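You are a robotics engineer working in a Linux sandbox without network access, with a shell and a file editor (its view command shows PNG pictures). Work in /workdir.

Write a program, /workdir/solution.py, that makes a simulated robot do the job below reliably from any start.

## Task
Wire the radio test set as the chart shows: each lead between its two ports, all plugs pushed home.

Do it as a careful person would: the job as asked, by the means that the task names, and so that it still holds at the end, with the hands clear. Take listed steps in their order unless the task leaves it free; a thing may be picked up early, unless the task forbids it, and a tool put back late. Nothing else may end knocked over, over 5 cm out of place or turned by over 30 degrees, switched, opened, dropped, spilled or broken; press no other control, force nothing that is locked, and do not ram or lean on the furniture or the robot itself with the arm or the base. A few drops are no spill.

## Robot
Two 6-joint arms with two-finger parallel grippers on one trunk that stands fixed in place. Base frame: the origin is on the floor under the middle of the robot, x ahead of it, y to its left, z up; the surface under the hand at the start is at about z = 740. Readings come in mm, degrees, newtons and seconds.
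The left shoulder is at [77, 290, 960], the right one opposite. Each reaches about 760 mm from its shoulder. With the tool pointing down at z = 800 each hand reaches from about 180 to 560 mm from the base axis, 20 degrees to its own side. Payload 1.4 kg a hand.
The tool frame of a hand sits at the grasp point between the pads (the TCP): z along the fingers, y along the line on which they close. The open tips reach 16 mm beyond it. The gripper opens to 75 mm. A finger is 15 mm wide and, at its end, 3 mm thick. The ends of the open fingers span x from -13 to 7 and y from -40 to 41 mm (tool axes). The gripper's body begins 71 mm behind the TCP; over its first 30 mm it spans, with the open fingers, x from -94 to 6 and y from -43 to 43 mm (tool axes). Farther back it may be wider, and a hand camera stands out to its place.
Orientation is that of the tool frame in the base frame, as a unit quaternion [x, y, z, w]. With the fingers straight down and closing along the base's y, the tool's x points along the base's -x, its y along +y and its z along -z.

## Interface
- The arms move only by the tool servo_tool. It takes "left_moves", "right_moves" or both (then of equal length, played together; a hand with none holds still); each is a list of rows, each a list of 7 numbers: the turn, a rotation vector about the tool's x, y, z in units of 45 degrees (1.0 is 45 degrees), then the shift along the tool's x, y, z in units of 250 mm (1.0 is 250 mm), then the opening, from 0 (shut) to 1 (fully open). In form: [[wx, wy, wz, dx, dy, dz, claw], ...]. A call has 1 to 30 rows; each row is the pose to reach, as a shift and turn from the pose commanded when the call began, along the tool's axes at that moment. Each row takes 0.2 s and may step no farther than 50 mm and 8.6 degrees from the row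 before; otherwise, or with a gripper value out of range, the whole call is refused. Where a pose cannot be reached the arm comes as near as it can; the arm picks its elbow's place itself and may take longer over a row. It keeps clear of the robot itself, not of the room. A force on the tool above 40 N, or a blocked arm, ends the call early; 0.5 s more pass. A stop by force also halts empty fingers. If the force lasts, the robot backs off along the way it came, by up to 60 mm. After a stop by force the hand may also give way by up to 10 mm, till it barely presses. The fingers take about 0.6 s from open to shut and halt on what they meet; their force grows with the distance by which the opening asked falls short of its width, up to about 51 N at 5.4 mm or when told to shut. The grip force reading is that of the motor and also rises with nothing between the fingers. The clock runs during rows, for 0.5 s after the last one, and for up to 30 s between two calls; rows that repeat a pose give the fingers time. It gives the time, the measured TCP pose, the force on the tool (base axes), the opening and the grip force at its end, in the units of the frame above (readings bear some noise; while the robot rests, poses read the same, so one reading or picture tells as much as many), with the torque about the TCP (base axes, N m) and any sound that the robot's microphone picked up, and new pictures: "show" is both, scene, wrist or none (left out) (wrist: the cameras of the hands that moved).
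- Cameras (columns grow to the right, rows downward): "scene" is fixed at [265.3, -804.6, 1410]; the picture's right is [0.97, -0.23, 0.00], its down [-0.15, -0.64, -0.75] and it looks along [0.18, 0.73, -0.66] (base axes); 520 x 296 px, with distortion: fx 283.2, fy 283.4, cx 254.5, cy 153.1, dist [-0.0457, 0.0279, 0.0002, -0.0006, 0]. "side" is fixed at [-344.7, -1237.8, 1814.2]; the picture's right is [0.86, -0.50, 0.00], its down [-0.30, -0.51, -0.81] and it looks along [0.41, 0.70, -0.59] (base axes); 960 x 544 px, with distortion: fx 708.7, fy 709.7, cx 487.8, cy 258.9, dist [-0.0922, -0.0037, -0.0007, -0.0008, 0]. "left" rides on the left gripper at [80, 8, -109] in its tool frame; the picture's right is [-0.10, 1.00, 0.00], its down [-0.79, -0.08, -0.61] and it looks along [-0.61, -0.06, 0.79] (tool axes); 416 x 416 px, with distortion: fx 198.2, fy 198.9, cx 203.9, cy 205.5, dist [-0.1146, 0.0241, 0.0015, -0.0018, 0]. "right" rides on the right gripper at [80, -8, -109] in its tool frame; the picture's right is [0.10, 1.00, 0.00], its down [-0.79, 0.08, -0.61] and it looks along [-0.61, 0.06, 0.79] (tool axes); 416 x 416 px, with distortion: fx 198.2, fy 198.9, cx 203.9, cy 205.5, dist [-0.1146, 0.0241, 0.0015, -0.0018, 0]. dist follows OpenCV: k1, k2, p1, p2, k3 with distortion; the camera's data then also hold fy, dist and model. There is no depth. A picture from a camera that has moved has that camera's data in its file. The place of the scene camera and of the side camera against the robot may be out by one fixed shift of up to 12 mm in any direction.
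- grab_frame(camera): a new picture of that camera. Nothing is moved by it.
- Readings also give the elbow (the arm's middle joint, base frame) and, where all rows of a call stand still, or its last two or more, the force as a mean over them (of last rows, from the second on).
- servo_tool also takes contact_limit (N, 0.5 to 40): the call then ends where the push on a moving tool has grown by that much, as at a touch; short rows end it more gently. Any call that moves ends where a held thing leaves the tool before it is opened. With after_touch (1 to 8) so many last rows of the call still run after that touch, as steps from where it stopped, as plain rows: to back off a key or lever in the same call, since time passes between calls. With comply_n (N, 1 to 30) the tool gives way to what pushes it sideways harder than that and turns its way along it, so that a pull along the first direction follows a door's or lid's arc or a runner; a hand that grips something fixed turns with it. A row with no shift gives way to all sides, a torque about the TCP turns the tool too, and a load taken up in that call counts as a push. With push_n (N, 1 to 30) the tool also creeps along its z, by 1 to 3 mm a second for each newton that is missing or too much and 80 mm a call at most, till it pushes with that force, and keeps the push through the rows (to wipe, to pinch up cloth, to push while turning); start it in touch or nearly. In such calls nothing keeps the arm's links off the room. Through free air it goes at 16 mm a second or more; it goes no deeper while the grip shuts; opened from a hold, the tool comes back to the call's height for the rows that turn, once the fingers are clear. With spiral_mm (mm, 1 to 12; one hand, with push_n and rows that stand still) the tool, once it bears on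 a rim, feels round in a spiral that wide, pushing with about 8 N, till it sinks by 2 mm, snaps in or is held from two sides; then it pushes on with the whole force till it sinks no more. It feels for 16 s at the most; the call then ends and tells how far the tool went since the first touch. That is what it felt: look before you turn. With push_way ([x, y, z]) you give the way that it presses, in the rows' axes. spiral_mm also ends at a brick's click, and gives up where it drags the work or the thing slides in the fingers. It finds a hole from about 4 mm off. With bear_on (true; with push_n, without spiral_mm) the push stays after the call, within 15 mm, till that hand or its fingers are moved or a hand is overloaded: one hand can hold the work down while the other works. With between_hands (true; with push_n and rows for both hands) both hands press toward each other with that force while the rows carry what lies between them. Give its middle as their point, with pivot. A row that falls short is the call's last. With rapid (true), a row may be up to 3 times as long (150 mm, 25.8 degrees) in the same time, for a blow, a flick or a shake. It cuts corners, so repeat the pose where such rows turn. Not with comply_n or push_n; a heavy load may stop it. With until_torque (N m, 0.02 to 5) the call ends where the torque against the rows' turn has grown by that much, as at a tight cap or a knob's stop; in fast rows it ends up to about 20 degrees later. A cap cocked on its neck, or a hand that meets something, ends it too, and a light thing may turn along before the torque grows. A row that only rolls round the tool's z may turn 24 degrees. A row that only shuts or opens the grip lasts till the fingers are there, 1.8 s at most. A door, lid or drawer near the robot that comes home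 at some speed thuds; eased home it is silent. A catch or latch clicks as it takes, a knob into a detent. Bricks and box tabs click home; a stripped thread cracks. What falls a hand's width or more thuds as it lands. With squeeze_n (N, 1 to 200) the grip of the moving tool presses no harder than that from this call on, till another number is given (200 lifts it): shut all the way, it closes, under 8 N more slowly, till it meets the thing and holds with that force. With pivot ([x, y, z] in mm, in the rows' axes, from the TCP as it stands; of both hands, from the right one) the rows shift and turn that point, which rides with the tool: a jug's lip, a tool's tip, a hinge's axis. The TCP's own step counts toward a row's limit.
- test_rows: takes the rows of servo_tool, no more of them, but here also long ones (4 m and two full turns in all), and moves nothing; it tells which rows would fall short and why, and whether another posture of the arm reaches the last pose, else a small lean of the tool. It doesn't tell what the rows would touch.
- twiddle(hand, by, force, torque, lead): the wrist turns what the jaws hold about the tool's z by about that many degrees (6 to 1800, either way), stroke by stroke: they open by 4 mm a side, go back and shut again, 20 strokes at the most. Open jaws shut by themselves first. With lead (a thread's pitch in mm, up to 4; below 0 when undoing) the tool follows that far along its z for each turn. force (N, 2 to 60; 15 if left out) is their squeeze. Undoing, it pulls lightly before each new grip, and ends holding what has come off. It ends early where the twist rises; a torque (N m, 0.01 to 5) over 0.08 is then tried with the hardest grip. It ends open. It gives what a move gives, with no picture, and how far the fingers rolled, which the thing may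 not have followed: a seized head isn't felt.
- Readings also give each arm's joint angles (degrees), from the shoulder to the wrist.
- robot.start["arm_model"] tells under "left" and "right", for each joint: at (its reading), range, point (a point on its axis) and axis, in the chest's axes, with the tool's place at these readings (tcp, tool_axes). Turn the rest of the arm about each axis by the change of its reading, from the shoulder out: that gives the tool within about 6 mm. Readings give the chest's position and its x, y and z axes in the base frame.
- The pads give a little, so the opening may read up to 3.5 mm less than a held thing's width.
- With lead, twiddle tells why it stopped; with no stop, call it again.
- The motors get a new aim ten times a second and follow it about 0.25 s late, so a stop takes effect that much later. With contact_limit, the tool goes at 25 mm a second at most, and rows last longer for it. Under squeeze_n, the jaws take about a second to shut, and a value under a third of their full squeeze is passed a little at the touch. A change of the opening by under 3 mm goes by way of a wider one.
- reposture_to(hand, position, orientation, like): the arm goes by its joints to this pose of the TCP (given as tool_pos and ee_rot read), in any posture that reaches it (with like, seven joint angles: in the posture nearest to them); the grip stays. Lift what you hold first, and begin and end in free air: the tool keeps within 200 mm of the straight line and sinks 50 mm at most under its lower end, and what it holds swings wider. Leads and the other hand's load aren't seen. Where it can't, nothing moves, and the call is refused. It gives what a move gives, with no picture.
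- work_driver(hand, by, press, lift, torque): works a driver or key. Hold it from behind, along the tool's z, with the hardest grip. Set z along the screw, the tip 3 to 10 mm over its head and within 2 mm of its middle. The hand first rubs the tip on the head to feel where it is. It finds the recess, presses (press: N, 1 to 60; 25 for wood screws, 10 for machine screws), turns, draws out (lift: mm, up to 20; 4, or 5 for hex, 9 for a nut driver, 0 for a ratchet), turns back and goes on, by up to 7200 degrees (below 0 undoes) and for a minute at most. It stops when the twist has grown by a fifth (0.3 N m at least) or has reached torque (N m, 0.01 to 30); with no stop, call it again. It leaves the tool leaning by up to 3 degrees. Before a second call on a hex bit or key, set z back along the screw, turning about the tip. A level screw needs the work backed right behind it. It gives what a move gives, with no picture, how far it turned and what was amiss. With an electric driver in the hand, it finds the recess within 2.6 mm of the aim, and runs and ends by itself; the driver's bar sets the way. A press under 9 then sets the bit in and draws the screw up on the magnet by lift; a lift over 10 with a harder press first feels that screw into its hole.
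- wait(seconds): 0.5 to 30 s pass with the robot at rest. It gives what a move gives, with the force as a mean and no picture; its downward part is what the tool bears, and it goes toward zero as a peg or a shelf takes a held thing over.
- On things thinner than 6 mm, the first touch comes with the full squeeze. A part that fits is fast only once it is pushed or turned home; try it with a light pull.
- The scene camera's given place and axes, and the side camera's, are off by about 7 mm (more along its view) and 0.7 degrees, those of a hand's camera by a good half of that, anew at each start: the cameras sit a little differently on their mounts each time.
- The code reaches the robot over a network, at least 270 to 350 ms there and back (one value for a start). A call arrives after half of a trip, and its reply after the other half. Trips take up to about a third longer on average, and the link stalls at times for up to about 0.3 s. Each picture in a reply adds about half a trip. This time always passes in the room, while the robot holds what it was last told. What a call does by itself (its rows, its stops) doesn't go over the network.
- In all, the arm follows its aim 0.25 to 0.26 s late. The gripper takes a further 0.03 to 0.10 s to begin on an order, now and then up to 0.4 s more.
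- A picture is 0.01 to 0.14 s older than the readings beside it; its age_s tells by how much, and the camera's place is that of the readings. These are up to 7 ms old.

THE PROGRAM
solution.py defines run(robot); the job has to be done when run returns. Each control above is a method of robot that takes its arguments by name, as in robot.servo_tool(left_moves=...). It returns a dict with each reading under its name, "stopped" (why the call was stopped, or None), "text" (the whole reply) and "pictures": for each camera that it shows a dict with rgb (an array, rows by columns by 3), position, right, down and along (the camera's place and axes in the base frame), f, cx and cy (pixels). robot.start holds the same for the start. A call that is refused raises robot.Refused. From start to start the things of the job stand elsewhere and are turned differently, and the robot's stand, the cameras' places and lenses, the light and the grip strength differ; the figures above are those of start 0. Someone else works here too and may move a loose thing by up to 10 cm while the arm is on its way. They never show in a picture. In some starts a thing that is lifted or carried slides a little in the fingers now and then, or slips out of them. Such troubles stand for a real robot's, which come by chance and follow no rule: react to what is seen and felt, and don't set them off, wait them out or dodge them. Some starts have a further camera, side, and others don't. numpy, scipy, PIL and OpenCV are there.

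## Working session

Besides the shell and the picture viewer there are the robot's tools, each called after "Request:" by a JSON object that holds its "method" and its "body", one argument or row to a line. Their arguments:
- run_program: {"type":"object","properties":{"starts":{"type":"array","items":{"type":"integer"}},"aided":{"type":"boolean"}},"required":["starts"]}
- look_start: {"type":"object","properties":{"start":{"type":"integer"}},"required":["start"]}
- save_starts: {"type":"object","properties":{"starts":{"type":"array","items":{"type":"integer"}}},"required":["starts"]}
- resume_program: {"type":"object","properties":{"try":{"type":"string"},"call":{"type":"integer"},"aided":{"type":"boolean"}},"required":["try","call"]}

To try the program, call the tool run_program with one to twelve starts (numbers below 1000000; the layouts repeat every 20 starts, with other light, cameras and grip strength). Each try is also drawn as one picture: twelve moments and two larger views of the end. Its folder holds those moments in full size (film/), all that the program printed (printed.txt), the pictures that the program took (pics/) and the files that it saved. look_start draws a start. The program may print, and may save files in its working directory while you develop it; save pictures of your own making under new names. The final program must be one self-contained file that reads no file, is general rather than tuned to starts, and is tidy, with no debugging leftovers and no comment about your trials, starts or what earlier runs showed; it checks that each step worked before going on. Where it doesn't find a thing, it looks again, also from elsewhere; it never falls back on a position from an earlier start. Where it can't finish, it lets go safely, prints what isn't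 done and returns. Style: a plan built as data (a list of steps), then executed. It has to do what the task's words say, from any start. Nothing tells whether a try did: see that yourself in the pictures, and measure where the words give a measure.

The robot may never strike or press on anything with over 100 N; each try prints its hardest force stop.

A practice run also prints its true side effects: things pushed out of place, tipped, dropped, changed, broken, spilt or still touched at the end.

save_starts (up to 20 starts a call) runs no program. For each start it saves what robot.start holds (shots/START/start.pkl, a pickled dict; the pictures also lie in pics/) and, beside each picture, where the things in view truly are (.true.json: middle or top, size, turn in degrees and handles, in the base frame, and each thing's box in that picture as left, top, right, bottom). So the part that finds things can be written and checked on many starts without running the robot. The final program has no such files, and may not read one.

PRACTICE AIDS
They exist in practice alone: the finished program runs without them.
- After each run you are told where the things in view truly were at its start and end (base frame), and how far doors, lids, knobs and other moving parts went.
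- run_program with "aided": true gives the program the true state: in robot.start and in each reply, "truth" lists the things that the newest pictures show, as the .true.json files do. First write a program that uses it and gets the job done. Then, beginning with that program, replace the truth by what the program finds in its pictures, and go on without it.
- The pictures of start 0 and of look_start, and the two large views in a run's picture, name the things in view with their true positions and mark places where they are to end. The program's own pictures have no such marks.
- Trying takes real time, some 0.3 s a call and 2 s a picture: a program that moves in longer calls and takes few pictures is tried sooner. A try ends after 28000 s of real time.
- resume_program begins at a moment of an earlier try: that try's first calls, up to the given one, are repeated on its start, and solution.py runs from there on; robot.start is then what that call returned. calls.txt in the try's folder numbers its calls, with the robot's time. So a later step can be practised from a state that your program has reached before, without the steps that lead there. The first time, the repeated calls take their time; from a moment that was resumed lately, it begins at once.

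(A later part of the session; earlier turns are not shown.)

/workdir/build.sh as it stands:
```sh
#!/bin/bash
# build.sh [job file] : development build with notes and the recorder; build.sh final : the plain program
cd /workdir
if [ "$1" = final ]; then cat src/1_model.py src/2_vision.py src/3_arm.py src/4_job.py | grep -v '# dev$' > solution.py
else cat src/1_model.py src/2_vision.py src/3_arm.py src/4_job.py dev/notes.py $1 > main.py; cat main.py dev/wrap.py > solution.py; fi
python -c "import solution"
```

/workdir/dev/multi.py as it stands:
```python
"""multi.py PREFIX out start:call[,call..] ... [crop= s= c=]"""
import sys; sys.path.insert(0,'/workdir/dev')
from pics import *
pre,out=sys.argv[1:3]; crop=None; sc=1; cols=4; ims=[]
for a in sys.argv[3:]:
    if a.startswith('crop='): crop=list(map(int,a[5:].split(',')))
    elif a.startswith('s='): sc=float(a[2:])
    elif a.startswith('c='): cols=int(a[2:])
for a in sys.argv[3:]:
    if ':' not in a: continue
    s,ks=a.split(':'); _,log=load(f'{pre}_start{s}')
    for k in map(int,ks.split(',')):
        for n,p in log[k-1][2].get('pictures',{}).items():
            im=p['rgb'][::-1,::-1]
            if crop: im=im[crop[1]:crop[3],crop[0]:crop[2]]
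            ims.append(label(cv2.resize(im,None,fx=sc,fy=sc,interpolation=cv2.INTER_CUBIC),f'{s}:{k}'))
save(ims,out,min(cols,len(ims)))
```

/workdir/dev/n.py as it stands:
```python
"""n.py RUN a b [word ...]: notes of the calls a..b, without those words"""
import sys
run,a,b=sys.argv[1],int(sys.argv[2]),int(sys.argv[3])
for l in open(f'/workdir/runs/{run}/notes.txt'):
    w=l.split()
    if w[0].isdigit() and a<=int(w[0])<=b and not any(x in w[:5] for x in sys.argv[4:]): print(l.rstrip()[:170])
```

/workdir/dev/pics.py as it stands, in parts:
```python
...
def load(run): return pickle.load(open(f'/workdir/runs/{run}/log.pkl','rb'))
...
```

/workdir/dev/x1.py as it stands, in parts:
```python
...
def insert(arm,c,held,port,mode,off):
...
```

View /workdir/v/a.png

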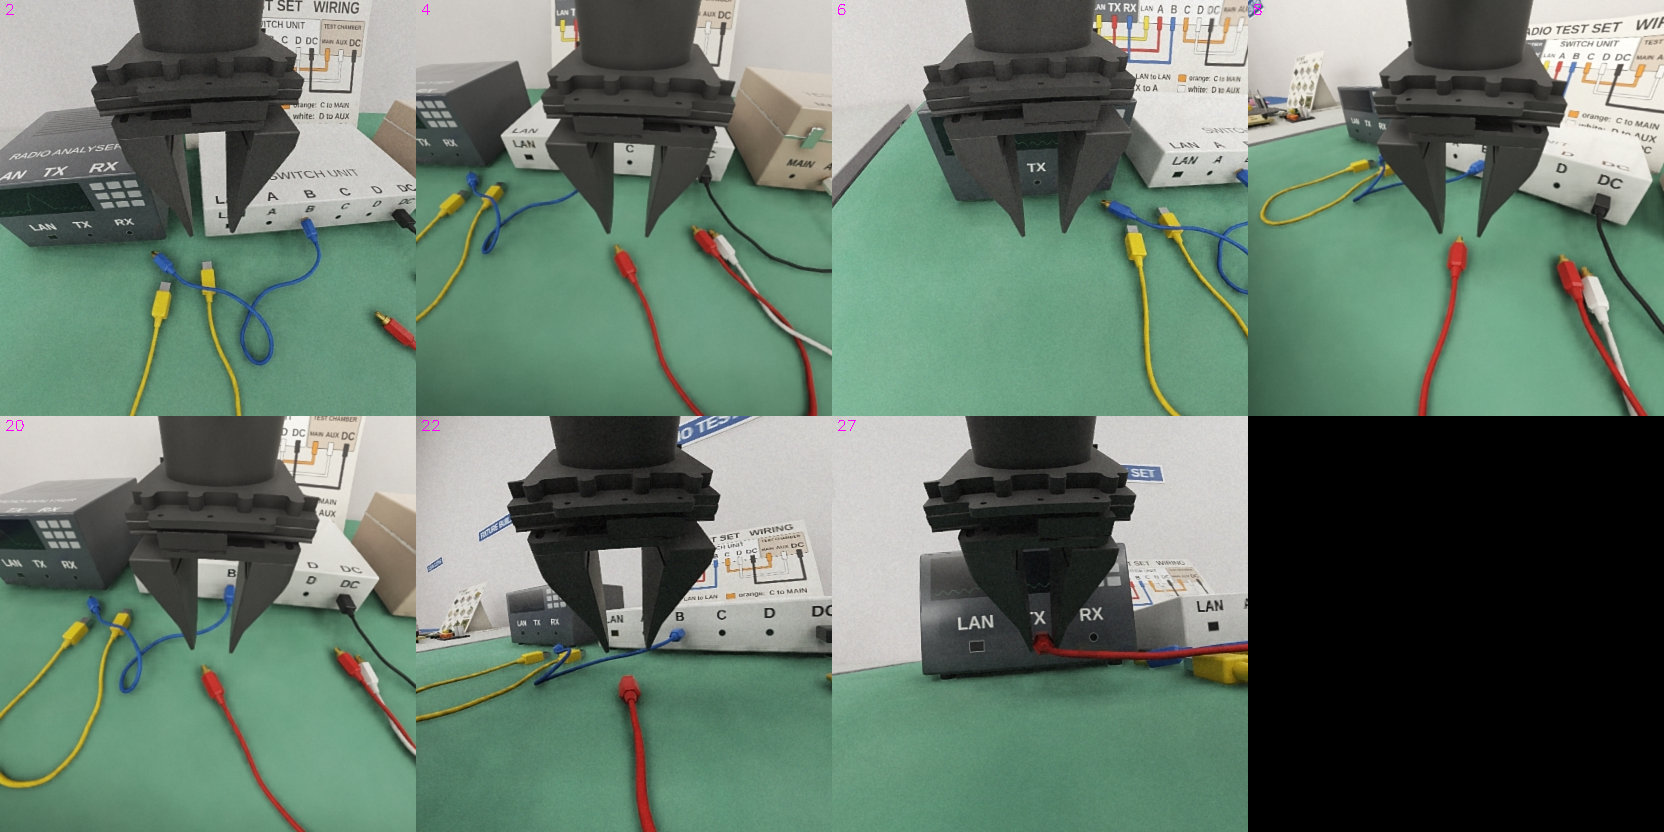

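```bash
cd /workdir; grep -E "==|grip" runs/024_start65/notes.txt | cut -c1-100 | head -42; grep " locate " runs/024_start65/notes.txt | awk '{printf "%s ",$1}'
```

```text
== survey left
== survey right
== take_stock
== connect black ('switch', 'DC')
15 67s r grip right ('work', 0) 0 0 work 0 False f[-4. -2. -0.]
== connect black ('chamber', 'DC')
26 98s r grip right ('tow', -80, 18, 0, 0) 106 141 work 0 (406, -264, 0) f[-4. 0. -0.]
35 128s r grip right ('work', 0) 0 0 work 0 False f[-4. -0. -1.]
== clear orange ('switch', 'C') ('white', 'yellow', 'red', 'blue')
49 164s r grip right ('drag', 0, 48, 0, 0) 56 177 work 2 (418, -318, 58) f[-4. 1. -1.]
== connect white ('chamber', 'AUX')
58 197s r grip right ('work', 0) 5 5 work 5 False f[-3. -1. 0.]
== connect white ('switch', 'D')
74 238s r grip right ('work', 0) 0 0 work 0 False f[-3. -2. 0.]
== clear red ('analyser', 'TX') ('yellow',)
87 275s r grip right ('drag', 0, 18, 0, 0) 46 117 work 0 (372, 26, -8) f[-4. -4. -0.]
== clear blue ('switch', 'B') ('yellow', 'red')
99 306s l grip left ('drag', 0, 18, 0, 0) 83 265 work 144 (398, 112, 6) f[-3. 1. 0.]
== connect yellow ('analyser', 'LAN')
108 337s l grip left ('work', 0) 0 0 work 0 False f[-3. 0. -0.]
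== connect yellow ('switch', 'LAN')
123 376s l grip left ('work', 0) 68 68 work 68 False f[-0. 0. 2.]
== connect red ('analyser', 'TX')
137 413s l grip left ('work', 0) 12 12 work 12 False f[-4. 2. 0.]
== connect red ('switch', 'A')
149 447s l grip left ('work', 0) 0 0 work 0 False f[-4. 4. -1.]
== connect blue ('analyser', 'RX')
165 492s l grip left ('drag', 0, 18, 0, 0) 47 86 work 12 (342, 275, 42) f[-3. 2. 0.]
176 516s l grip left ('work', 0) 0 0 work 0 False f[-2. -1. -0.]
== connect blue ('switch', 'B')
215 657s l grip left ('tow', -61, 18, 0, 0) 99 367 work 644 (374, 145, -35) f[-4. 2. -0.]
226 690s l grip left ('lift', 7, 4, 0, 0) 67 162 work 290 (383, -52, -48) f[-4. 4. -0.]
235 719s l grip left ('work', 0) 0 0 work 0 False f[4. -4. -0.]
244 741s l grip left ('work', 0) 0 89 work 0 False f[-3. 3. 0.]
254 766s l grip left ('drag', -7, 4, 0, 0) 56 130 work 0 (384, -51, -19) f[4. -4. -0.]
== connect orange ('switch', 'C')
264 793s r grip right ('work', 0) 0 0 work 0 False f[-3. -1. -1.]
== connect orange ('chamber', 'MAIN')
278 833s r grip right ('work', 0) 0 0 work 0 False f[4. -1. 0.]
== inspect
== connect yellow ('analyser', 'LAN')
316 950s l grip left ('tow', -80, 18, 0, 0) 150 344 work 152 (417, 137, 32) f[-4. 1. -1.]
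15 26 35 49 58 74 87 99 108 122 137 149 164 176 189 203 204 214 215 225 235 244 253 264 277 278 295 296 297 298 299 300 316 325 326 327 337 338 339 340 341 342 343 345 357 373 374 386 398 399 409 419 430 444 487 499 500 512 525 526 536 545 
```

```bash
cd /workdir; python dev/multi.py 024 a 65:99,108,122,137,149,164,189,214,225,235,236,253 crop=0,90,416,416; python - <<'E'
import sys; sys.path.insert(0,'dev')
from pics import *
_,log=load('024_start65')
print([(k+1,r.get('heard')) for k,(n,kw,r,_) in enumerate(log) if isinstance(r,dict) and r.get('heard')])
E
python dev/n.py 024_start65 253 295 down hover in standoff ready | cut -c1-110
```

```text
[(23, 'snap'), (46, 'snap'), (71, 'snap'), (84, 'snap'), (119, 'snap'), (134, 'snap'), (146, 'snap'), (161, 'snap'), (186, 'snap'), (231, 'pop'), (274, 'snap'), (287, 'snap'), (496, 'snap'), (555, 'snap')]
253 762s l locate 5 [0.85] [(402, -51, -58)] f[-4. 3. -0.]
254 766s l grip left ('drag', -7, 4, 0, 0) 56 130 work 0 (384, -51, -19) f[4. -4. -0.]
264 793s r locate 9 [0.78, 0.57] [(414, -317, 24), (455, -489, -2)] f[-3. -1. -1.]
264 793s r grip right ('work', 0) 0 0 work 0 False f[-3. -1. -1.]
268 803s r shut 14.3 f[-0. -0. 2.]
273 817s r probe [2.4 0.3 -1.3] f[-8. -2. 5.]
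274 821s r push snap [-0.8 -0. 0.4 -0.4 -0.1 0.3] f[-6. -1. 5.]
277 830s r locate 4 [0.73, ('again', 0.0)] [(431, -349, -54)] f[-5. 2. -1.]
278 833s r locate 8 [0.7, 0.65] [(432, -350, -54)] f[4. -1. 0.]
278 833s r grip right ('work', 0) 0 0 work 0 False f[4. -1. 0.]
282 846s r shut 14.3 f[-1. 1. 1.]
286 858s r probe [2.3 0.3 -2. ] f[-3. -1. 2.]
287 862s r push snap [0.3 -0.4 -0.1 0.2 -0.4 -0.2] f[-7. 0. 5.]
290 869s r seat orange ('chamber', 'MAIN') 0.73 [0.2 -1.2] f[-4. 1. -1.]
290 869s r seat white ('chamber', 'AUX') 0.82 [0.1 -0.4] f[-4. 1. -1.]
290 869s r seat black ('chamber', 'DC') 0.83 [-0.2 -1.6] f[-4. 1. -1.]
291 874s r seat orange ('switch', 'C') 0.77 [0.1 -0.6] f[-1. -0. 1.]
291 874s r seat white ('switch', 'D') 0.68 [0.5 0.5] f[-1. -0. 1.]
291 874s r seat black ('switch', 'DC') 0.83 [0. -0.1] f[-1. -0. 1.]
292 877s r seat yellow ('switch', 'LAN') 0.56 [0.6 3.9] f[-5. -4. -0.]
292 877s r seat red ('switch', 'A') 0.81 [0.2 -0.7] f[-5. -4. -0.]
294 886s l seat red ('analyser', 'TX') 0.75 [0.3 0.6] f[-4. 1. -1.]
294 886s l seat blue ('analyser', 'RX') 0.85 [-0. -0.4] f[-4. 1. -1.]
295 888s l locate 6 [0.36] [] f[3. -0. 0.]
```

View /workdir/v/a.png

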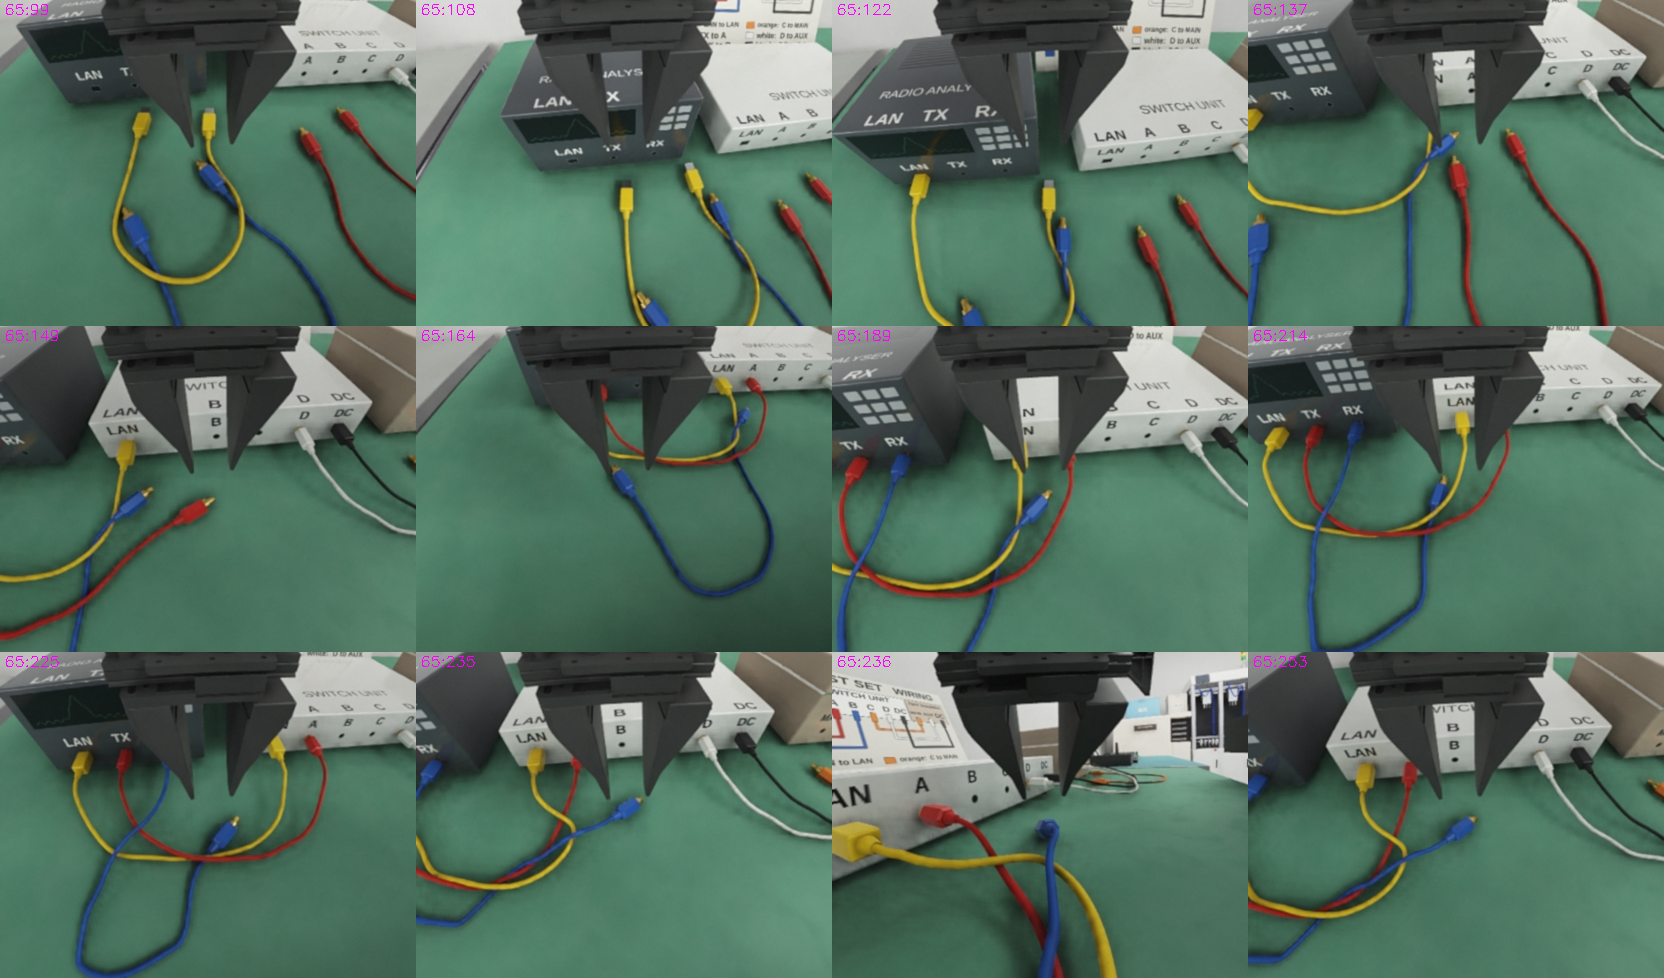

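```bash
cd /workdir; ./build.sh
```

```text
(no output)
```

Request:
{"method": "run_program", "body": {
  "starts": [60,62,66,67,68,72,76,79,83,85,90,91]
}}

```text
start 60: the program ran to its end; ended at 1033 s after 365 calls; force stops 0; side effects: none; picture: runs/029_start60/film.png
truly, at the start (base frame, mm): yellow lead middle [325.0, 143.0, 743.0]; yellow plug middle [438.0, 184.0, 747.0], turned -91.0 degrees; yellow plug middle [436.0, 98.0, 747.0], turned -91.0 degrees; red lead middle [289.0, 27.0, 743.0]; red plug middle [402.0, 60.0, 747.0], turned -96.0 degrees; red plug middle [394.0, -26.0, 747.0], turned -96.0 degrees; blue lead middle [265.0, 261.0, 743.0]; blue plug middle [381.0, 282.0, 747.0], turned -101.0 degrees; blue plug middle [364.0, 197.0, 747.0], turned -101.0 degrees; orange lead middle [299.0, -471.0, 743.0]; orange plug middle [369.0, -376.0, 747.0], turned -58.0 degrees; orange plug middle [415.0, -450.0, 747.0], turned -58.0 degrees; white lead middle [312.0, -217.0, 743.0]; white plug middle [417.0, -164.0, 747.0], turned -85.0 degrees; white plug middle [425.0, -250.0, 747.0], turned -85.0 degrees; black lead middle [374.0, -224.0, 744.0]
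truly, at the end (base frame, mm): yellow lead middle [375.0, 219.0, 755.0]; yellow plug middle [468.0, 100.0, 770.0], turned 90.0 degrees; yellow plug middle [468.0, 345.0, 770.0], turned 90.0 degrees; red lead middle [435.0, 148.0, 759.0]; red plug middle [464.0, 48.0, 771.0], turned -88.0 degrees; red plug middle [465.0, 289.0, 770.0], turned -88.0 degrees; blue lead middle [375.0, 131.0, 755.0]; blue plug middle [465.0, 235.0, 770.0], turned -90.0 degrees; blue plug middle [465.0, -4.0, 770.0], turned -91.0 degrees; orange lead middle [373.0, -186.0, 757.0]; orange plug middle [465.0, -56.0, 770.0], turned -89.0 degrees; orange plug middle [465.0, -295.0, 770.0], turned -90.0 degrees; white lead middle [374.0, -218.0, 755.0]; white plug middle [465.0, -108.0, 770.0], turned -90.0 degrees; white plug middle [465.0, -350.0, 770.0], turned -90.0 degrees; black lead middle [373.0, -284.0, 755.0]
All six leads are plugged in.
calls 365 pics 98 real 1446 in calls 1263

start 62: the program ran to its end; ended at 815 s after 273 calls; force stops 0; side effects: none; picture: runs/029_start62/film.png
truly, at the start (base frame, mm): yellow lead middle [280.0, 24.0, 743.0]; yellow plug middle [396.0, 56.0, 747.0], turned -95.0 degrees; yellow plug middle [388.0, -29.0, 747.0], turned -95.0 degrees; red lead middle [314.0, -200.0, 744.0]; red plug middle [424.0, -160.0, 747.0], turned -91.0 degrees; red plug middle [423.0, -247.0, 747.0], turned -95.0 degrees; blue lead middle [392.0, 234.0, 743.0]; blue plug middle [497.0, 287.0, 747.0], turned -85.0 degrees; blue plug middle [505.0, 201.0, 747.0], turned -85.0 degrees; orange lead middle [250.0, -413.0, 744.0]; orange plug middle [367.0, -405.0, 747.0], turned -107.0 degrees; orange plug middle [341.0, -487.0,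 747.0], turned -107.0 degrees; white lead middle [356.0, -253.0, 743.0]; white plug middle [465.0, -208.0, 747.0], turned -89.0 degrees; white plug middle [466.0, -294.0, 747.0], turned -89.0 degrees; black lead middle [323.0, -395.0, 746.0]
truly, at the end (base frame, mm): yellow lead middle [423.0, 72.0, 754.0]; yellow plug middle [517.0, 195.0, 770.0], turned -89.0 degrees; yellow plug middle [517.0, -50.0, 770.0], turned -91.0 degrees; red lead middle [422.0, 20.0, 755.0]; red plug middle [515.0, 140.0, 770.0], turned -90.0 degrees; red plug middle [515.0, -102.0, 770.0], turned -92.0 degrees; blue lead middle [421.0, -36.0, 755.0]; blue plug middle [515.0, 84.0, 770.0], turned -89.0 degrees; blue plug middle [515.0, -154.0, 770.0], turned -90.0 degrees; orange lead middle [421.0, -326.0, 754.0]; orange plug middle [515.0, -206.0, 770.0], turned -90.0 degrees; orange plug middle [515.0, -445.0, 770.0], turned -91.0 degrees; white lead middle [422.0, -379.0, 754.0]; white plug middle [515.0, -258.0, 770.0], turned -90.0 degrees; white plug middle [515.0, -500.0, 770.0], turned -90.0 degrees; black lead middle [434.0, -422.0, 754.0]
All six leads are plugged in.
calls 273 pics 70 real 1086 in calls 949

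start 66: the program ran to its end; ended at 778 s after 279 calls; force stops 3, the hardest at 40 N; side effects: none; picture: runs/029_start66/film.png
truly, at the start (base frame, mm): yellow lead middle [249.0, 64.0, 743.0]; yellow plug middle [319.0, 161.0, 747.0], turned -57.0 degrees; yellow plug middle [366.0, 89.0, 747.0], turned -57.0 degrees; red lead middle [334.0, 106.0, 744.0]; red plug middle [454.0, 139.0, 747.0], turned -109.0 degrees; red plug middle [426.0, 57.0, 747.0], turned -109.0 degrees; blue lead middle [250.0, 259.0, 743.0]; blue plug middle [359.0, 302.0, 747.0], turned -90.0 degrees; blue plug middle [359.0, 216.0, 747.0], turned -90.0 degrees; orange lead middle [275.0, -416.0, 743.0]; orange plug middle [392.0, -414.0, 747.0], turned -110.0 degrees; orange plug middle [362.0, -495.0, 747.0], turned -110.0 degrees; white lead middle [264.0, -192.0, 743.0]; white plug middle [364.0, -130.0, 747.0], turned -80.0 degrees; white plug middle [379.0, -215.0, 747.0], turned -80.0 degrees; black lead middle [341.0, -296.0, 743.0]
truly, at the end (base frame, mm): yellow lead middle [373.0, 169.0, 753.0]; yellow plug middle [467.0, 294.0, 770.0], turned -89.0 degrees; yellow plug middle [467.0, 50.0, 770.0], turned -90.0 degrees; red lead middle [373.0, 112.0, 758.0]; red plug middle [465.0, 240.0, 770.0], turned -90.0 degrees; red plug middle [465.0, -2.0, 770.0], turned -90.0 degrees; blue lead middle [372.0, 66.0, 754.0]; blue plug middle [465.0, 185.0, 770.0], turned -89.0 degrees; blue plug middle [465.0, -54.0, 770.0], turned -90.0 degrees; orange lead middle [371.0, -225.0, 755.0]; orange plug middle [465.0, -106.0, 770.0], turned -90.0 degrees; orange plug middle [465.0, -345.0, 770.0], turned -90.0 degrees; white lead middle [372.0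, -278.0, 752.0]; white plug middle [465.0, -158.0, 770.0], turned -89.0 degrees; white plug middle [465.0, -400.0, 770.0], turned -91.0 degrees; black lead middle [395.0, -326.0, 762.0]
All six leads are plugged in.
calls 279 pics 76 real 1085 in calls 973

start 67: the program ran to its end; ended at 776 s after 268 calls; force stops 0; side effects: none; picture: runs/029_start67/film.png
truly, at the start (base frame, mm): yellow lead middle [376.0, 353.0, 743.0]; yellow plug middle [495.0, 341.0, 747.0], turned -117.0 degrees; yellow plug middle [456.0, 264.0, 747.0], turned -117.0 degrees; red lead middle [372.0, 120.0, 743.0]; red plug middle [482.0, 160.0, 747.0], turned -92.0 degrees; red plug middle [480.0, 74.0, 747.0], turned -92.0 degrees; blue lead middle [370.0, 460.0, 744.0]; blue plug middle [490.0, 473.0, 747.0], turned -102.0 degrees; blue plug middle [461.0, 388.0, 747.0], turned -107.0 degrees; orange lead middle [285.0, -401.0, 743.0]; orange plug middle [354.0, -305.0, 747.0], turned -57.0 degrees; orange plug middle [401.0, -377.0, 747.0], turned -57.0 degrees; white lead middle [383.0, -74.0, 743.0]; white plug middle [449.0, 21.0, 747.0], turned -58.0 degrees; white plug middle [499.0, -49.0, 747.0], turned -56.0 degrees; black lead middle [376.0, -101.0, 745.0]
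truly, at the end (base frame, mm): yellow lead middle [423.0, 272.0, 754.0]; yellow plug middle [518.0, 395.0, 770.0], turned -89.0 degrees; yellow plug middle [518.0, 150.0, 770.0], turned -90.0 degrees; red lead middle [422.0, 219.0, 755.0]; red plug middle [515.0, 340.0, 770.0], turned -89.0 degrees; red plug middle [515.0, 98.0, 770.0], turned -91.0 degrees; blue lead middle [422.0, 159.0, 756.0]; blue plug middle [515.0, 285.0, 770.0], turned -90.0 degrees; blue plug middle [515.0, 46.0, 770.0], turned -90.0 degrees; orange lead middle [422.0, -126.0, 755.0]; orange plug middle [515.0, -6.0, 770.0], turned -90.0 degrees; orange plug middle [515.0, -245.0, 770.0], turned -90.0 degrees; white lead middle [422.0, -180.0, 753.0]; white plug middle [515.0, -58.0, 770.0], turned -89.0 degrees; white plug middle [515.0, -300.0, 770.0], turned -90.0 degrees; black lead middle [432.0, -245.0, 769.0]
All six leads are plugged in.
calls 268 pics 70 real 1093 in calls 969

start 68: the program ran to its end; ended at 680 s after 239 calls; force stops 0; side effects: none; picture: runs/029_start68/film.png
truly, at the start (base frame, mm): yellow lead middle [248.0, 80.0, 743.0]; yellow plug middle [362.0, 115.0, 747.0], turned -94.0 degrees; yellow plug middle [357.0, 29.0, 747.0], turned -94.0 degrees; red lead middle [305.0, -27.0, 743.0]; red plug middle [420.0, 12.0, 747.0], turned -97.0 degrees; red plug middle [410.0, -73.0, 747.0], turned -97.0 degrees; blue lead middle [340.0, 199.0, 743.0]; blue plug middle [441.0, 258.0, 747.0], turned -81.0 degrees; blue plug middle [454.0, 173.0, 747.0], turned -81.0 degrees; orange lead middle [273.0, -445.0, 743.0]; orange plug middle [356.0, -361.0, 747.0], turned -66.0 degrees; orange plug middle [391.0, -440.0, 747.0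], turned -66.0 degrees; white lead middle [268.0, -221.0, 743.0]; white plug middle [353.0, -140.0, 747.0], turned -68.0 degrees; white plug middle [386.0, -220.0, 747.0], turned -68.0 degrees; black lead middle [235.0, -298.0, 744.0]
truly, at the end (base frame, mm): yellow lead middle [373.0, 121.0, 753.0]; yellow plug middle [468.0, 245.0, 770.0], turned -90.0 degrees; yellow plug middle [467.0, 0.0, 770.0], turned -91.0 degrees; red lead middle [374.0, 61.0, 756.0]; red plug middle [465.0, 190.0, 770.0], turned -90.0 degrees; red plug middle [465.0, -52.0, 770.0], turned -90.0 degrees; blue lead middle [373.0, 25.0, 754.0]; blue plug middle [465.0, 135.0, 770.0], turned -90.0 degrees; blue plug middle [465.0, -104.0, 770.0], turned -91.0 degrees; orange lead middle [375.0, -291.0, 755.0]; orange plug middle [465.0, -157.0, 770.0], turned -88.0 degrees; orange plug middle [465.0, -395.0, 770.0], turned -90.0 degrees; white lead middle [373.0, -319.0, 756.0]; white plug middle [465.0, -208.0, 770.0], turned -90.0 degrees; white plug middle [465.0, -450.0, 770.0], turned -91.0 degrees; black lead middle [374.0, -374.0, 754.0]
All six leads are plugged in.
calls 239 pics 70 real 905 in calls 814

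start 72: the program ran to its end; ended at 783 s after 269 calls; force stops 0; side effects: none; picture: runs/029_start72/film.png
truly, at the start (base frame, mm): yellow lead middle [288.0, 79.0, 743.0]; yellow plug middle [379.0, 156.0, 747.0], turned -71.0 degrees; yellow plug middle [408.0, 75.0, 747.0], turned -71.0 degrees; red lead middle [264.0, -44.0, 744.0]; red plug middle [348.0, 41.0, 747.0], turned -65.0 degrees; red plug middle [379.0, -39.0, 747.0], turned -67.0 degrees; blue lead middle [260.0, 259.0, 743.0]; blue plug middle [348.0, 337.0, 747.0], turned -70.0 degrees; blue plug middle [377.0, 256.0, 747.0], turned -70.0 degrees; orange lead middle [242.0, -294.0, 744.0]; orange plug middle [359.0, -302.0, 747.0], turned -115.0 degrees; orange plug middle [323.0, -380.0, 747.0], turned -115.0 degrees; white lead middle [307.0, -126.0, 744.0]; white plug middle [419.0, -97.0, 747.0], turned -96.0 degrees; white plug middle [413.0, -182.0, 747.0], turned -97.0 degrees; black lead middle [242.0, -211.0, 745.0]
truly, at the end (base frame, mm): yellow lead middle [378.0, 158.0, 756.0]; yellow plug middle [468.0, 295.0, 770.0], turned -90.0 degrees; yellow plug middle [467.0, 50.0, 770.0], turned -90.0 degrees; red lead middle [372.0, 117.0, 753.0]; red plug middle [465.0, 240.0, 770.0], turned -90.0 degrees; red plug middle [465.0, -2.0, 770.0], turned 88.0 degrees; blue lead middle [374.0, 76.0, 756.0]; blue plug middle [465.0, 185.0, 770.0], turned -90.0 degrees; blue plug middle [465.0, -54.0, 770.0], turned -91.0 degrees; orange lead middle [374.0, -233.0, 755.0]; orange plug middle [465.0, -106.0, 770.0], turned -90.0 degrees; orange plug middle [465.0, -345.0, 770.0], turned -90.0 degrees; white lead middle [376.0, -265.0, 757.0]; white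 plug middle [465.0, -158.0, 770.0], turned -93.0 degrees; white plug middle [465.0, -400.0, 770.0], turned -93.0 degrees; black lead middle [373.0, -332.0, 753.0]
All six leads are plugged in.
calls 269 pics 76 real 1064 in calls 962

start 76: the program ran to its end; ended at 834 s after 291 calls; force stops 0; side effects: none; picture: runs/029_start76/film.png
truly, at the start (base frame, mm): yellow lead middle [406.0, 173.0, 743.0]; yellow plug middle [503.0, 242.0, 747.0], turned -76.0 degrees; yellow plug middle [526.0, 158.0, 747.0], turned -76.0 degrees; red lead middle [347.0, -73.0, 743.0]; red plug middle [452.0, -21.0, 747.0], turned -85.0 degrees; red plug middle [460.0, -107.0, 747.0], turned -86.0 degrees; blue lead middle [326.0, 346.0, 743.0]; blue plug middle [430.0, 400.0, 747.0], turned -84.0 degrees; blue plug middle [439.0, 314.0, 747.0], turned -84.0 degrees; orange lead middle [429.0, -517.0, 743.0]; orange plug middle [505.0, -427.0, 747.0], turned -61.0 degrees; orange plug middle [546.0, -503.0, 747.0], turned -61.0 degrees; white lead middle [367.0, -100.0, 744.0]; white plug middle [479.0, -59.0, 747.0], turned -92.0 degrees; white plug middle [473.0, -145.0, 747.0], turned -91.0 degrees; black lead middle [246.0, -177.0, 744.0]
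truly, at the end (base frame, mm): yellow lead middle [423.0, 216.0, 755.0]; yellow plug middle [518.0, 345.0, 770.0], turned -90.0 degrees; yellow plug middle [517.0, 100.0, 770.0], turned -90.0 degrees; red lead middle [423.0, 168.0, 753.0]; red plug middle [515.0, 290.0, 770.0], turned -90.0 degrees; red plug middle [514.0, 48.0, 770.0], turned -89.0 degrees; blue lead middle [421.0, 116.0, 755.0]; blue plug middle [515.0, 235.0, 770.0], turned -90.0 degrees; blue plug middle [515.0, -4.0, 770.0], turned -91.0 degrees; orange lead middle [421.0, -177.0, 756.0]; orange plug middle [515.0, -56.0, 770.0], turned -90.0 degrees; orange plug middle [515.0, -295.0, 770.0], turned -90.0 degrees; white lead middle [425.0, -229.0, 757.0]; white plug middle [515.0, -108.0, 770.0], turned -89.0 degrees; white plug middle [515.0, -350.0, 770.0], turned -90.0 degrees; black lead middle [423.0, -278.0, 754.0]
All six leads are plugged in.
calls 291 pics 76 real 1191 in calls 1065

start 79: the program ran to its end; ended at 918 s after 333 calls; force stops 0; side effects: none; picture: runs/029_start79/film.png
truly, at the start (base frame, mm): yellow lead middle [331.0, 64.0, 745.0]; yellow plug middle [445.0, 100.0, 747.0], turned -94.0 degrees; yellow plug middle [441.0, 14.0, 747.0], turned -93.0 degrees; red lead middle [321.0, -156.0, 743.0]; red plug middle [419.0, -90.0, 747.0], turned -78.0 degrees; red plug middle [436.0, -175.0, 747.0], turned -77.0 degrees; blue lead middle [326.0, 151.0, 743.0]; blue plug middle [393.0, 247.0, 747.0], turned -57.0 degrees; blue plug middle [441.0, 176.0, 747.0], turned -57.0 degrees; orange lead middle [382.0, -619.0, 743.0]; orange plug middle [485.0, -562.0, 747.0], turned -82.0 degrees; orange plug middle [496.0, -648.0,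 747.0], turned -82.0 degrees; white lead middle [339.0, -237.0, 744.0]; white plug middle [454.0, -215.0, 747.0], turned -100.0 degrees; white plug middle [438.0, -300.0, 747.0], turned -101.0 degrees; black lead middle [318.0, -414.0, 743.0]
truly, at the end (base frame, mm): yellow lead middle [423.0, 71.0, 754.0]; yellow plug middle [518.0, 195.0, 770.0], turned -90.0 degrees; yellow plug middle [517.0, -50.0, 770.0], turned -90.0 degrees; red lead middle [422.0, 21.0, 754.0]; red plug middle [515.0, 140.0, 770.0], turned -90.0 degrees; red plug middle [515.0, -102.0, 770.0], turned -90.0 degrees; blue lead middle [421.0, -35.0, 757.0]; blue plug middle [515.0, 85.0, 771.0], turned -89.0 degrees; blue plug middle [515.0, -154.0, 770.0], turned -90.0 degrees; orange lead middle [421.0, -326.0, 754.0]; orange plug middle [515.0, -206.0, 770.0], turned -90.0 degrees; orange plug middle [515.0, -445.0, 770.0], turned -91.0 degrees; white lead middle [433.0, -398.0, 764.0]; white plug middle [515.0, -258.0, 770.0], turned -90.0 degrees; white plug middle [515.0, -500.0, 770.0], turned -93.0 degrees; black lead middle [423.0, -431.0, 753.0]
All six leads are plugged in.
calls 333 pics 90 real 1296 in calls 1183

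start 83: the program ran to its end; ended at 1342 s after 430 calls; force stops 0; side effects: none; picture: runs/029_start83/film.png
truly, at the start (base frame, mm): yellow lead middle [317.0, 103.0, 743.0]; yellow plug middle [436.0, 119.0, 747.0], turned -103.0 degrees; yellow plug middle [416.0, 35.0, 747.0], turned -103.0 degrees; red lead middle [290.0, -37.0, 744.0]; red plug middle [418.0, 0.0, 747.0], turned -91.0 degrees; red plug middle [380.0, -96.0, 747.0], turned -93.0 degrees; blue lead middle [262.0, 232.0, 743.0]; blue plug middle [379.0, 244.0, 747.0], turned -106.0 degrees; blue plug middle [356.0, 161.0, 747.0], turned -106.0 degrees; orange lead middle [254.0, -545.0, 743.0]; orange plug middle [330.0, -455.0, 747.0], turned -61.0 degrees; orange plug middle [371.0, -531.0, 747.0], turned -61.0 degrees; white lead middle [272.0, -141.0, 744.0]; white plug middle [387.0, -156.0, 747.0], turned -118.0 degrees; white plug middle [349.0, -232.0, 747.0], turned -120.0 degrees; black lead middle [324.0, -392.0, 743.0]
truly, at the end (base frame, mm): yellow lead middle [373.0, 122.0, 754.0]; yellow plug middle [468.0, 245.0, 770.0], turned -90.0 degrees; yellow plug middle [467.0, 0.0, 770.0], turned -90.0 degrees; red lead middle [373.0, 75.0, 755.0]; red plug middle [465.0, 190.0, 770.0], turned -91.0 degrees; red plug middle [465.0, -52.0, 770.0], turned -91.0 degrees; blue lead middle [396.0, 18.0, 762.0]; blue plug middle [465.0, -104.0, 770.0], turned -91.0 degrees; blue plug middle [465.0, 134.0, 770.0], turned -87.0 degrees; orange lead middle [372.0, -276.0, 755.0]; orange plug middle [465.0, -156.0, 770.0], turned -89.0 degrees; orange plug middle [465.0, -395.0, 770.0], turned -90.0 degrees; white lead middle [372.0, -326.0, 756.0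]; white plug middle [465.0, -208.0, 770.0], turned -90.0 degrees; white plug middle [465.0, -450.0, 770.0], turned -89.0 degrees; black lead middle [373.0, -384.0, 753.0]
All six leads are plugged in.
calls 430 pics 123 real 1776 in calls 1502

start 85: the program ran to its end; ended at 1011 s after 342 calls; force stops 0; side effects: none; picture: runs/029_start85/film.png
truly, at the start (base frame, mm): yellow lead middle [315.0, 184.0, 747.0]; yellow plug middle [430.0, 227.0, 747.0], turned -97.0 degrees; yellow plug middle [419.0, 142.0, 747.0], turned -97.0 degrees; red lead middle [290.0, -15.0, 743.0]; red plug middle [392.0, 43.0, 747.0], turned -82.0 degrees; red plug middle [404.0, -42.0, 747.0], turned -82.0 degrees; blue lead middle [231.0, 128.0, 743.0]; blue plug middle [301.0, 223.0, 747.0], turned -58.0 degrees; blue plug middle [347.0, 150.0, 747.0], turned -58.0 degrees; orange lead middle [339.0, -477.0, 743.0]; orange plug middle [435.0, -408.0, 747.0], turned -75.0 degrees; orange plug middle [456.0, -491.0, 747.0], turned -75.0 degrees; white lead middle [272.0, -128.0, 743.0]; white plug middle [387.0, -104.0, 747.0], turned -99.0 degrees; white plug middle [373.0, -189.0, 747.0], turned -99.0 degrees; black lead middle [353.0, -253.0, 743.0]
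truly, at the end (base frame, mm): yellow lead middle [376.0, 165.0, 752.0]; yellow plug middle [467.0, 294.0, 770.0], turned -87.0 degrees; yellow plug middle [468.0, 50.0, 770.0], turned -90.0 degrees; red lead middle [373.0, 115.0, 754.0]; red plug middle [465.0, 240.0, 770.0], turned -90.0 degrees; red plug middle [465.0, -2.0, 770.0], turned -90.0 degrees; blue lead middle [380.0, 82.0, 760.0]; blue plug middle [465.0, 185.0, 770.0], turned -90.0 degrees; blue plug middle [465.0, -54.0, 770.0], turned -90.0 degrees; orange lead middle [372.0, -231.0, 754.0]; orange plug middle [465.0, -106.0, 770.0], turned -89.0 degrees; orange plug middle [465.0, -345.0, 770.0], turned -90.0 degrees; white lead middle [376.0, -268.0, 771.0]; white plug middle [465.0, -400.0, 770.0], turned -90.0 degrees; white plug middle [465.0, -158.0, 770.0], turned 90.0 degrees; black lead middle [373.0, -327.0, 753.0]
All six leads are plugged in.
calls 342 pics 97 real 1383 in calls 1210

start 90: the program ran to its end; ended at 750 s after 254 calls; force stops 0; side effects: none; picture: runs/029_start90/film.png
truly, at the start (base frame, mm): yellow lead middle [376.0, 139.0, 743.0]; yellow plug middle [477.0, 202.0, 747.0], turned -79.0 degrees; yellow plug middle [494.0, 118.0, 747.0], turned -79.0 degrees; red lead middle [361.0, -44.0, 743.0]; red plug middle [453.0, 12.0, 747.0], turned -69.0 degrees; red plug middle [484.0, -68.0, 747.0], turned -69.0 degrees; blue lead middle [261.0, 136.0, 744.0]; blue plug middle [331.0, 232.0, 747.0], turned -57.0 degrees; blue plug middle [377.0, 157.0, 747.0], turned -58.0 degrees; orange lead middle [316.0, -461.0, 743.0]; orange plug middle [430.0, -431.0, 747.0], turned -97.0 degrees; orange plug middle [420.0, -517.0, 747.0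], turned -97.0 degrees; white lead middle [310.0, -140.0, 743.0]; white plug middle [423.0, -107.0, 747.0], turned -96.0 degrees; white plug middle [415.0, -193.0, 747.0], turned -96.0 degrees; black lead middle [307.0, -340.0, 743.0]
truly, at the end (base frame, mm): yellow lead middle [423.0, 172.0, 754.0]; yellow plug middle [518.0, 295.0, 770.0], turned -90.0 degrees; yellow plug middle [517.0, 50.0, 770.0], turned -91.0 degrees; red lead middle [423.0, 126.0, 755.0]; red plug middle [515.0, 240.0, 770.0], turned -90.0 degrees; red plug middle [515.0, -2.0, 770.0], turned -90.0 degrees; blue lead middle [422.0, 59.0, 756.0]; blue plug middle [515.0, 185.0, 770.0], turned -90.0 degrees; blue plug middle [515.0, -54.0, 770.0], turned -90.0 degrees; orange lead middle [421.0, -225.0, 755.0]; orange plug middle [515.0, -106.0, 770.0], turned -90.0 degrees; orange plug middle [515.0, -345.0, 770.0], turned -90.0 degrees; white lead middle [422.0, -280.0, 754.0]; white plug middle [515.0, -158.0, 770.0], turned -90.0 degrees; white plug middle [515.0, -400.0, 770.0], turned -90.0 degrees; black lead middle [423.0, -332.0, 753.0]
All six leads are plugged in.
calls 254 pics 71 real 982 in calls 871

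start 91: the program ran to its end; ended at 742 s after 238 calls; force stops 0; side effects: none; picture: runs/029_start91/film.png
truly, at the start (base frame, mm): yellow lead middle [352.0, -20.0, 745.0]; yellow plug middle [444.0, 57.0, 747.0], turned -71.0 degrees; yellow plug middle [473.0, -26.0, 747.0], turned -73.0 degrees; red lead middle [333.0, -41.0, 745.0]; red plug middle [456.0, 7.0, 747.0], turned -83.0 degrees; red plug middle [429.0, -78.0, 747.0], turned -84.0 degrees; blue lead middle [370.0, 277.0, 743.0]; blue plug middle [478.0, 324.0, 747.0], turned -88.0 degrees; blue plug middle [481.0, 238.0, 747.0], turned -88.0 degrees; orange lead middle [314.0, -441.0, 743.0]; orange plug middle [431.0, -426.0, 747.0], turned -104.0 degrees; orange plug middle [410.0, -509.0, 747.0], turned -104.0 degrees; white lead middle [319.0, -123.0, 743.0]; white plug middle [437.0, -127.0, 747.0], turned -113.0 degrees; white plug middle [403.0, -206.0, 747.0], turned -114.0 degrees; black lead middle [340.0, -318.0, 743.0]
truly, at the end (base frame, mm): yellow lead middle [428.0, 156.0, 756.0]; yellow plug middle [517.0, 295.0, 770.0], turned -90.0 degrees; yellow plug middle [517.0, 50.0, 770.0], turned -90.0 degrees; red lead middle [422.0, 120.0, 757.0]; red plug middle [515.0, 240.0, 770.0], turned -90.0 degrees; red plug middle [515.0, -2.0, 770.0], turned -91.0 degrees; blue lead middle [430.0, 85.0, 757.0]; blue plug middle [515.0, 186.0, 770.0], turned -93.0 degrees; blue plug middle [515.0, -54.0, 770.0], turned -90.0 degrees; orange lead middle [427.0, -245.0, 758.0]; orange plug middle [515.0, -106.0, 770.0], turned -90.0 degrees; orange plug middle [515.0, -346.0, 770.0], turned -88.0 degrees; white lead middle [422.0, -279.0, 754.0];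 white plug middle [515.0, -158.0, 770.0], turned -89.0 degrees; white plug middle [515.0, -400.0, 770.0], turned -90.0 degrees; black lead middle [428.0, -315.0, 756.0]
All six leads are plugged in.
calls 238 pics 70 real 1012 in calls 893
```

```bash
cd /workdir; cp -r src v/src_v8; grep -B4 -A3 STOP runs/029_start66/notes.txt | cut -c1-150; grep -c STOP runs/029_start*/notes.txt | grep -v ':0'; python dev/encl.py 029 | grep -i pop | grep -v '\[\]'; python dev/inserts.py 029
```

```text
92 288s r locate 10 [0.64] [(388, -247, -3)] f[-3. -1. 0.]
92 288s r grip right ('work', 0) 0 0 work 0 False f[-3. -1. 0.]
93 291s r hover 10 0.49 [-0.4 0.1 1.9 12.5 -3.6 2.3] f[-0. -1. 2.]
95 295s r down [-5.6 -0.6 -0.4] f[-6. -1. 10.]
96 296s r STOP f[-6. -0. 11.] stopped in row 1 (right hand): the force on the tool passed its limit
96 296s r shut 26.6 f[-6. -0. 11.] stopped in row 1 (right hand): the force on the tool passed its limit
101 305s r locate 10 [0.73] [(389, -248, -1)] f[-3. 0. -0.]
101 305s r grip right ('drag', -7, 18, 0, 0) 53 73 work 0 (371, -248, -1) f[-3. 0. -0.]
--
105 315s r shut 14.6 f[-1. -1. 1.]
110 324s r locate 9 [0.81, 0.62] [(444, -260, -28), (375, -255, -6)] f[-3. 0. 0.]
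110 324s r grip right ('work', 0) 35 41 work 35 False f[-3. 0. 0.]
111 329s r hover 10 0.41 [0.7 0.3 -0.6 -0.3 0.3 -0.6] f[0. -1. 2.]
113 332s r STOP f[-6. -0. 12.] stopped in row 5 (right hand): the force on the tool passed its limit
113 332s r down [-4.9 -2.1 0.1] f[-6. -0. 12.] stopped in row 5 (right hand): the force on the tool passed its limit
114 334s r shut 14.4 f[-0. -0. 1.]
116 338s r in hand 0.34 0.3 f[-1. 0. 2.]
--
205 575s l locate 6 [0.61] [(318, 153, 30)] f[-2. 1. 0.]
205 575s l grip left ('drag', 0, 18, 0, 0) 69 134 work 51 (318, 261, 49) f[-2. 1. 0.]
206 581s l hover 4 0.55 [-0.2 -0.3 -1.1 -2.6 0.8 -0.1] f[0. 0. 2.]
208 585s l down [-0.2 -0.7 0.1] f[-0. 0. 1.]
209 586s l STOP f[-1. 1. 5.] stopped in row 2 (left hand): the force on the tool passed its limit a
209 586s l shut 14.4 f[-1. 1. 5.] stopped in row 2 (left hand): the force on the tool passed its limit a
== connect red ('switch', 'A')
215 600s l locate 7 [0.86, 0.82] [(415, 66, -11), (447, 138, -14)] f[-3. 3. 0.]
runs/029_start66/notes.txt:3
runs/029_start72/notes.txt:1
runs/029_start76/notes.txt:1
029_start85 pops [280]
146 [((0, False), 1), ((1, True), 144), ((2, True), 1)]
029:79 black DC r hover 273 [0.66, 0.1, -0.0, -0.7, 1.7, -0.1, -0.2] stand [277] [-0.6] 14.6 0 False
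```

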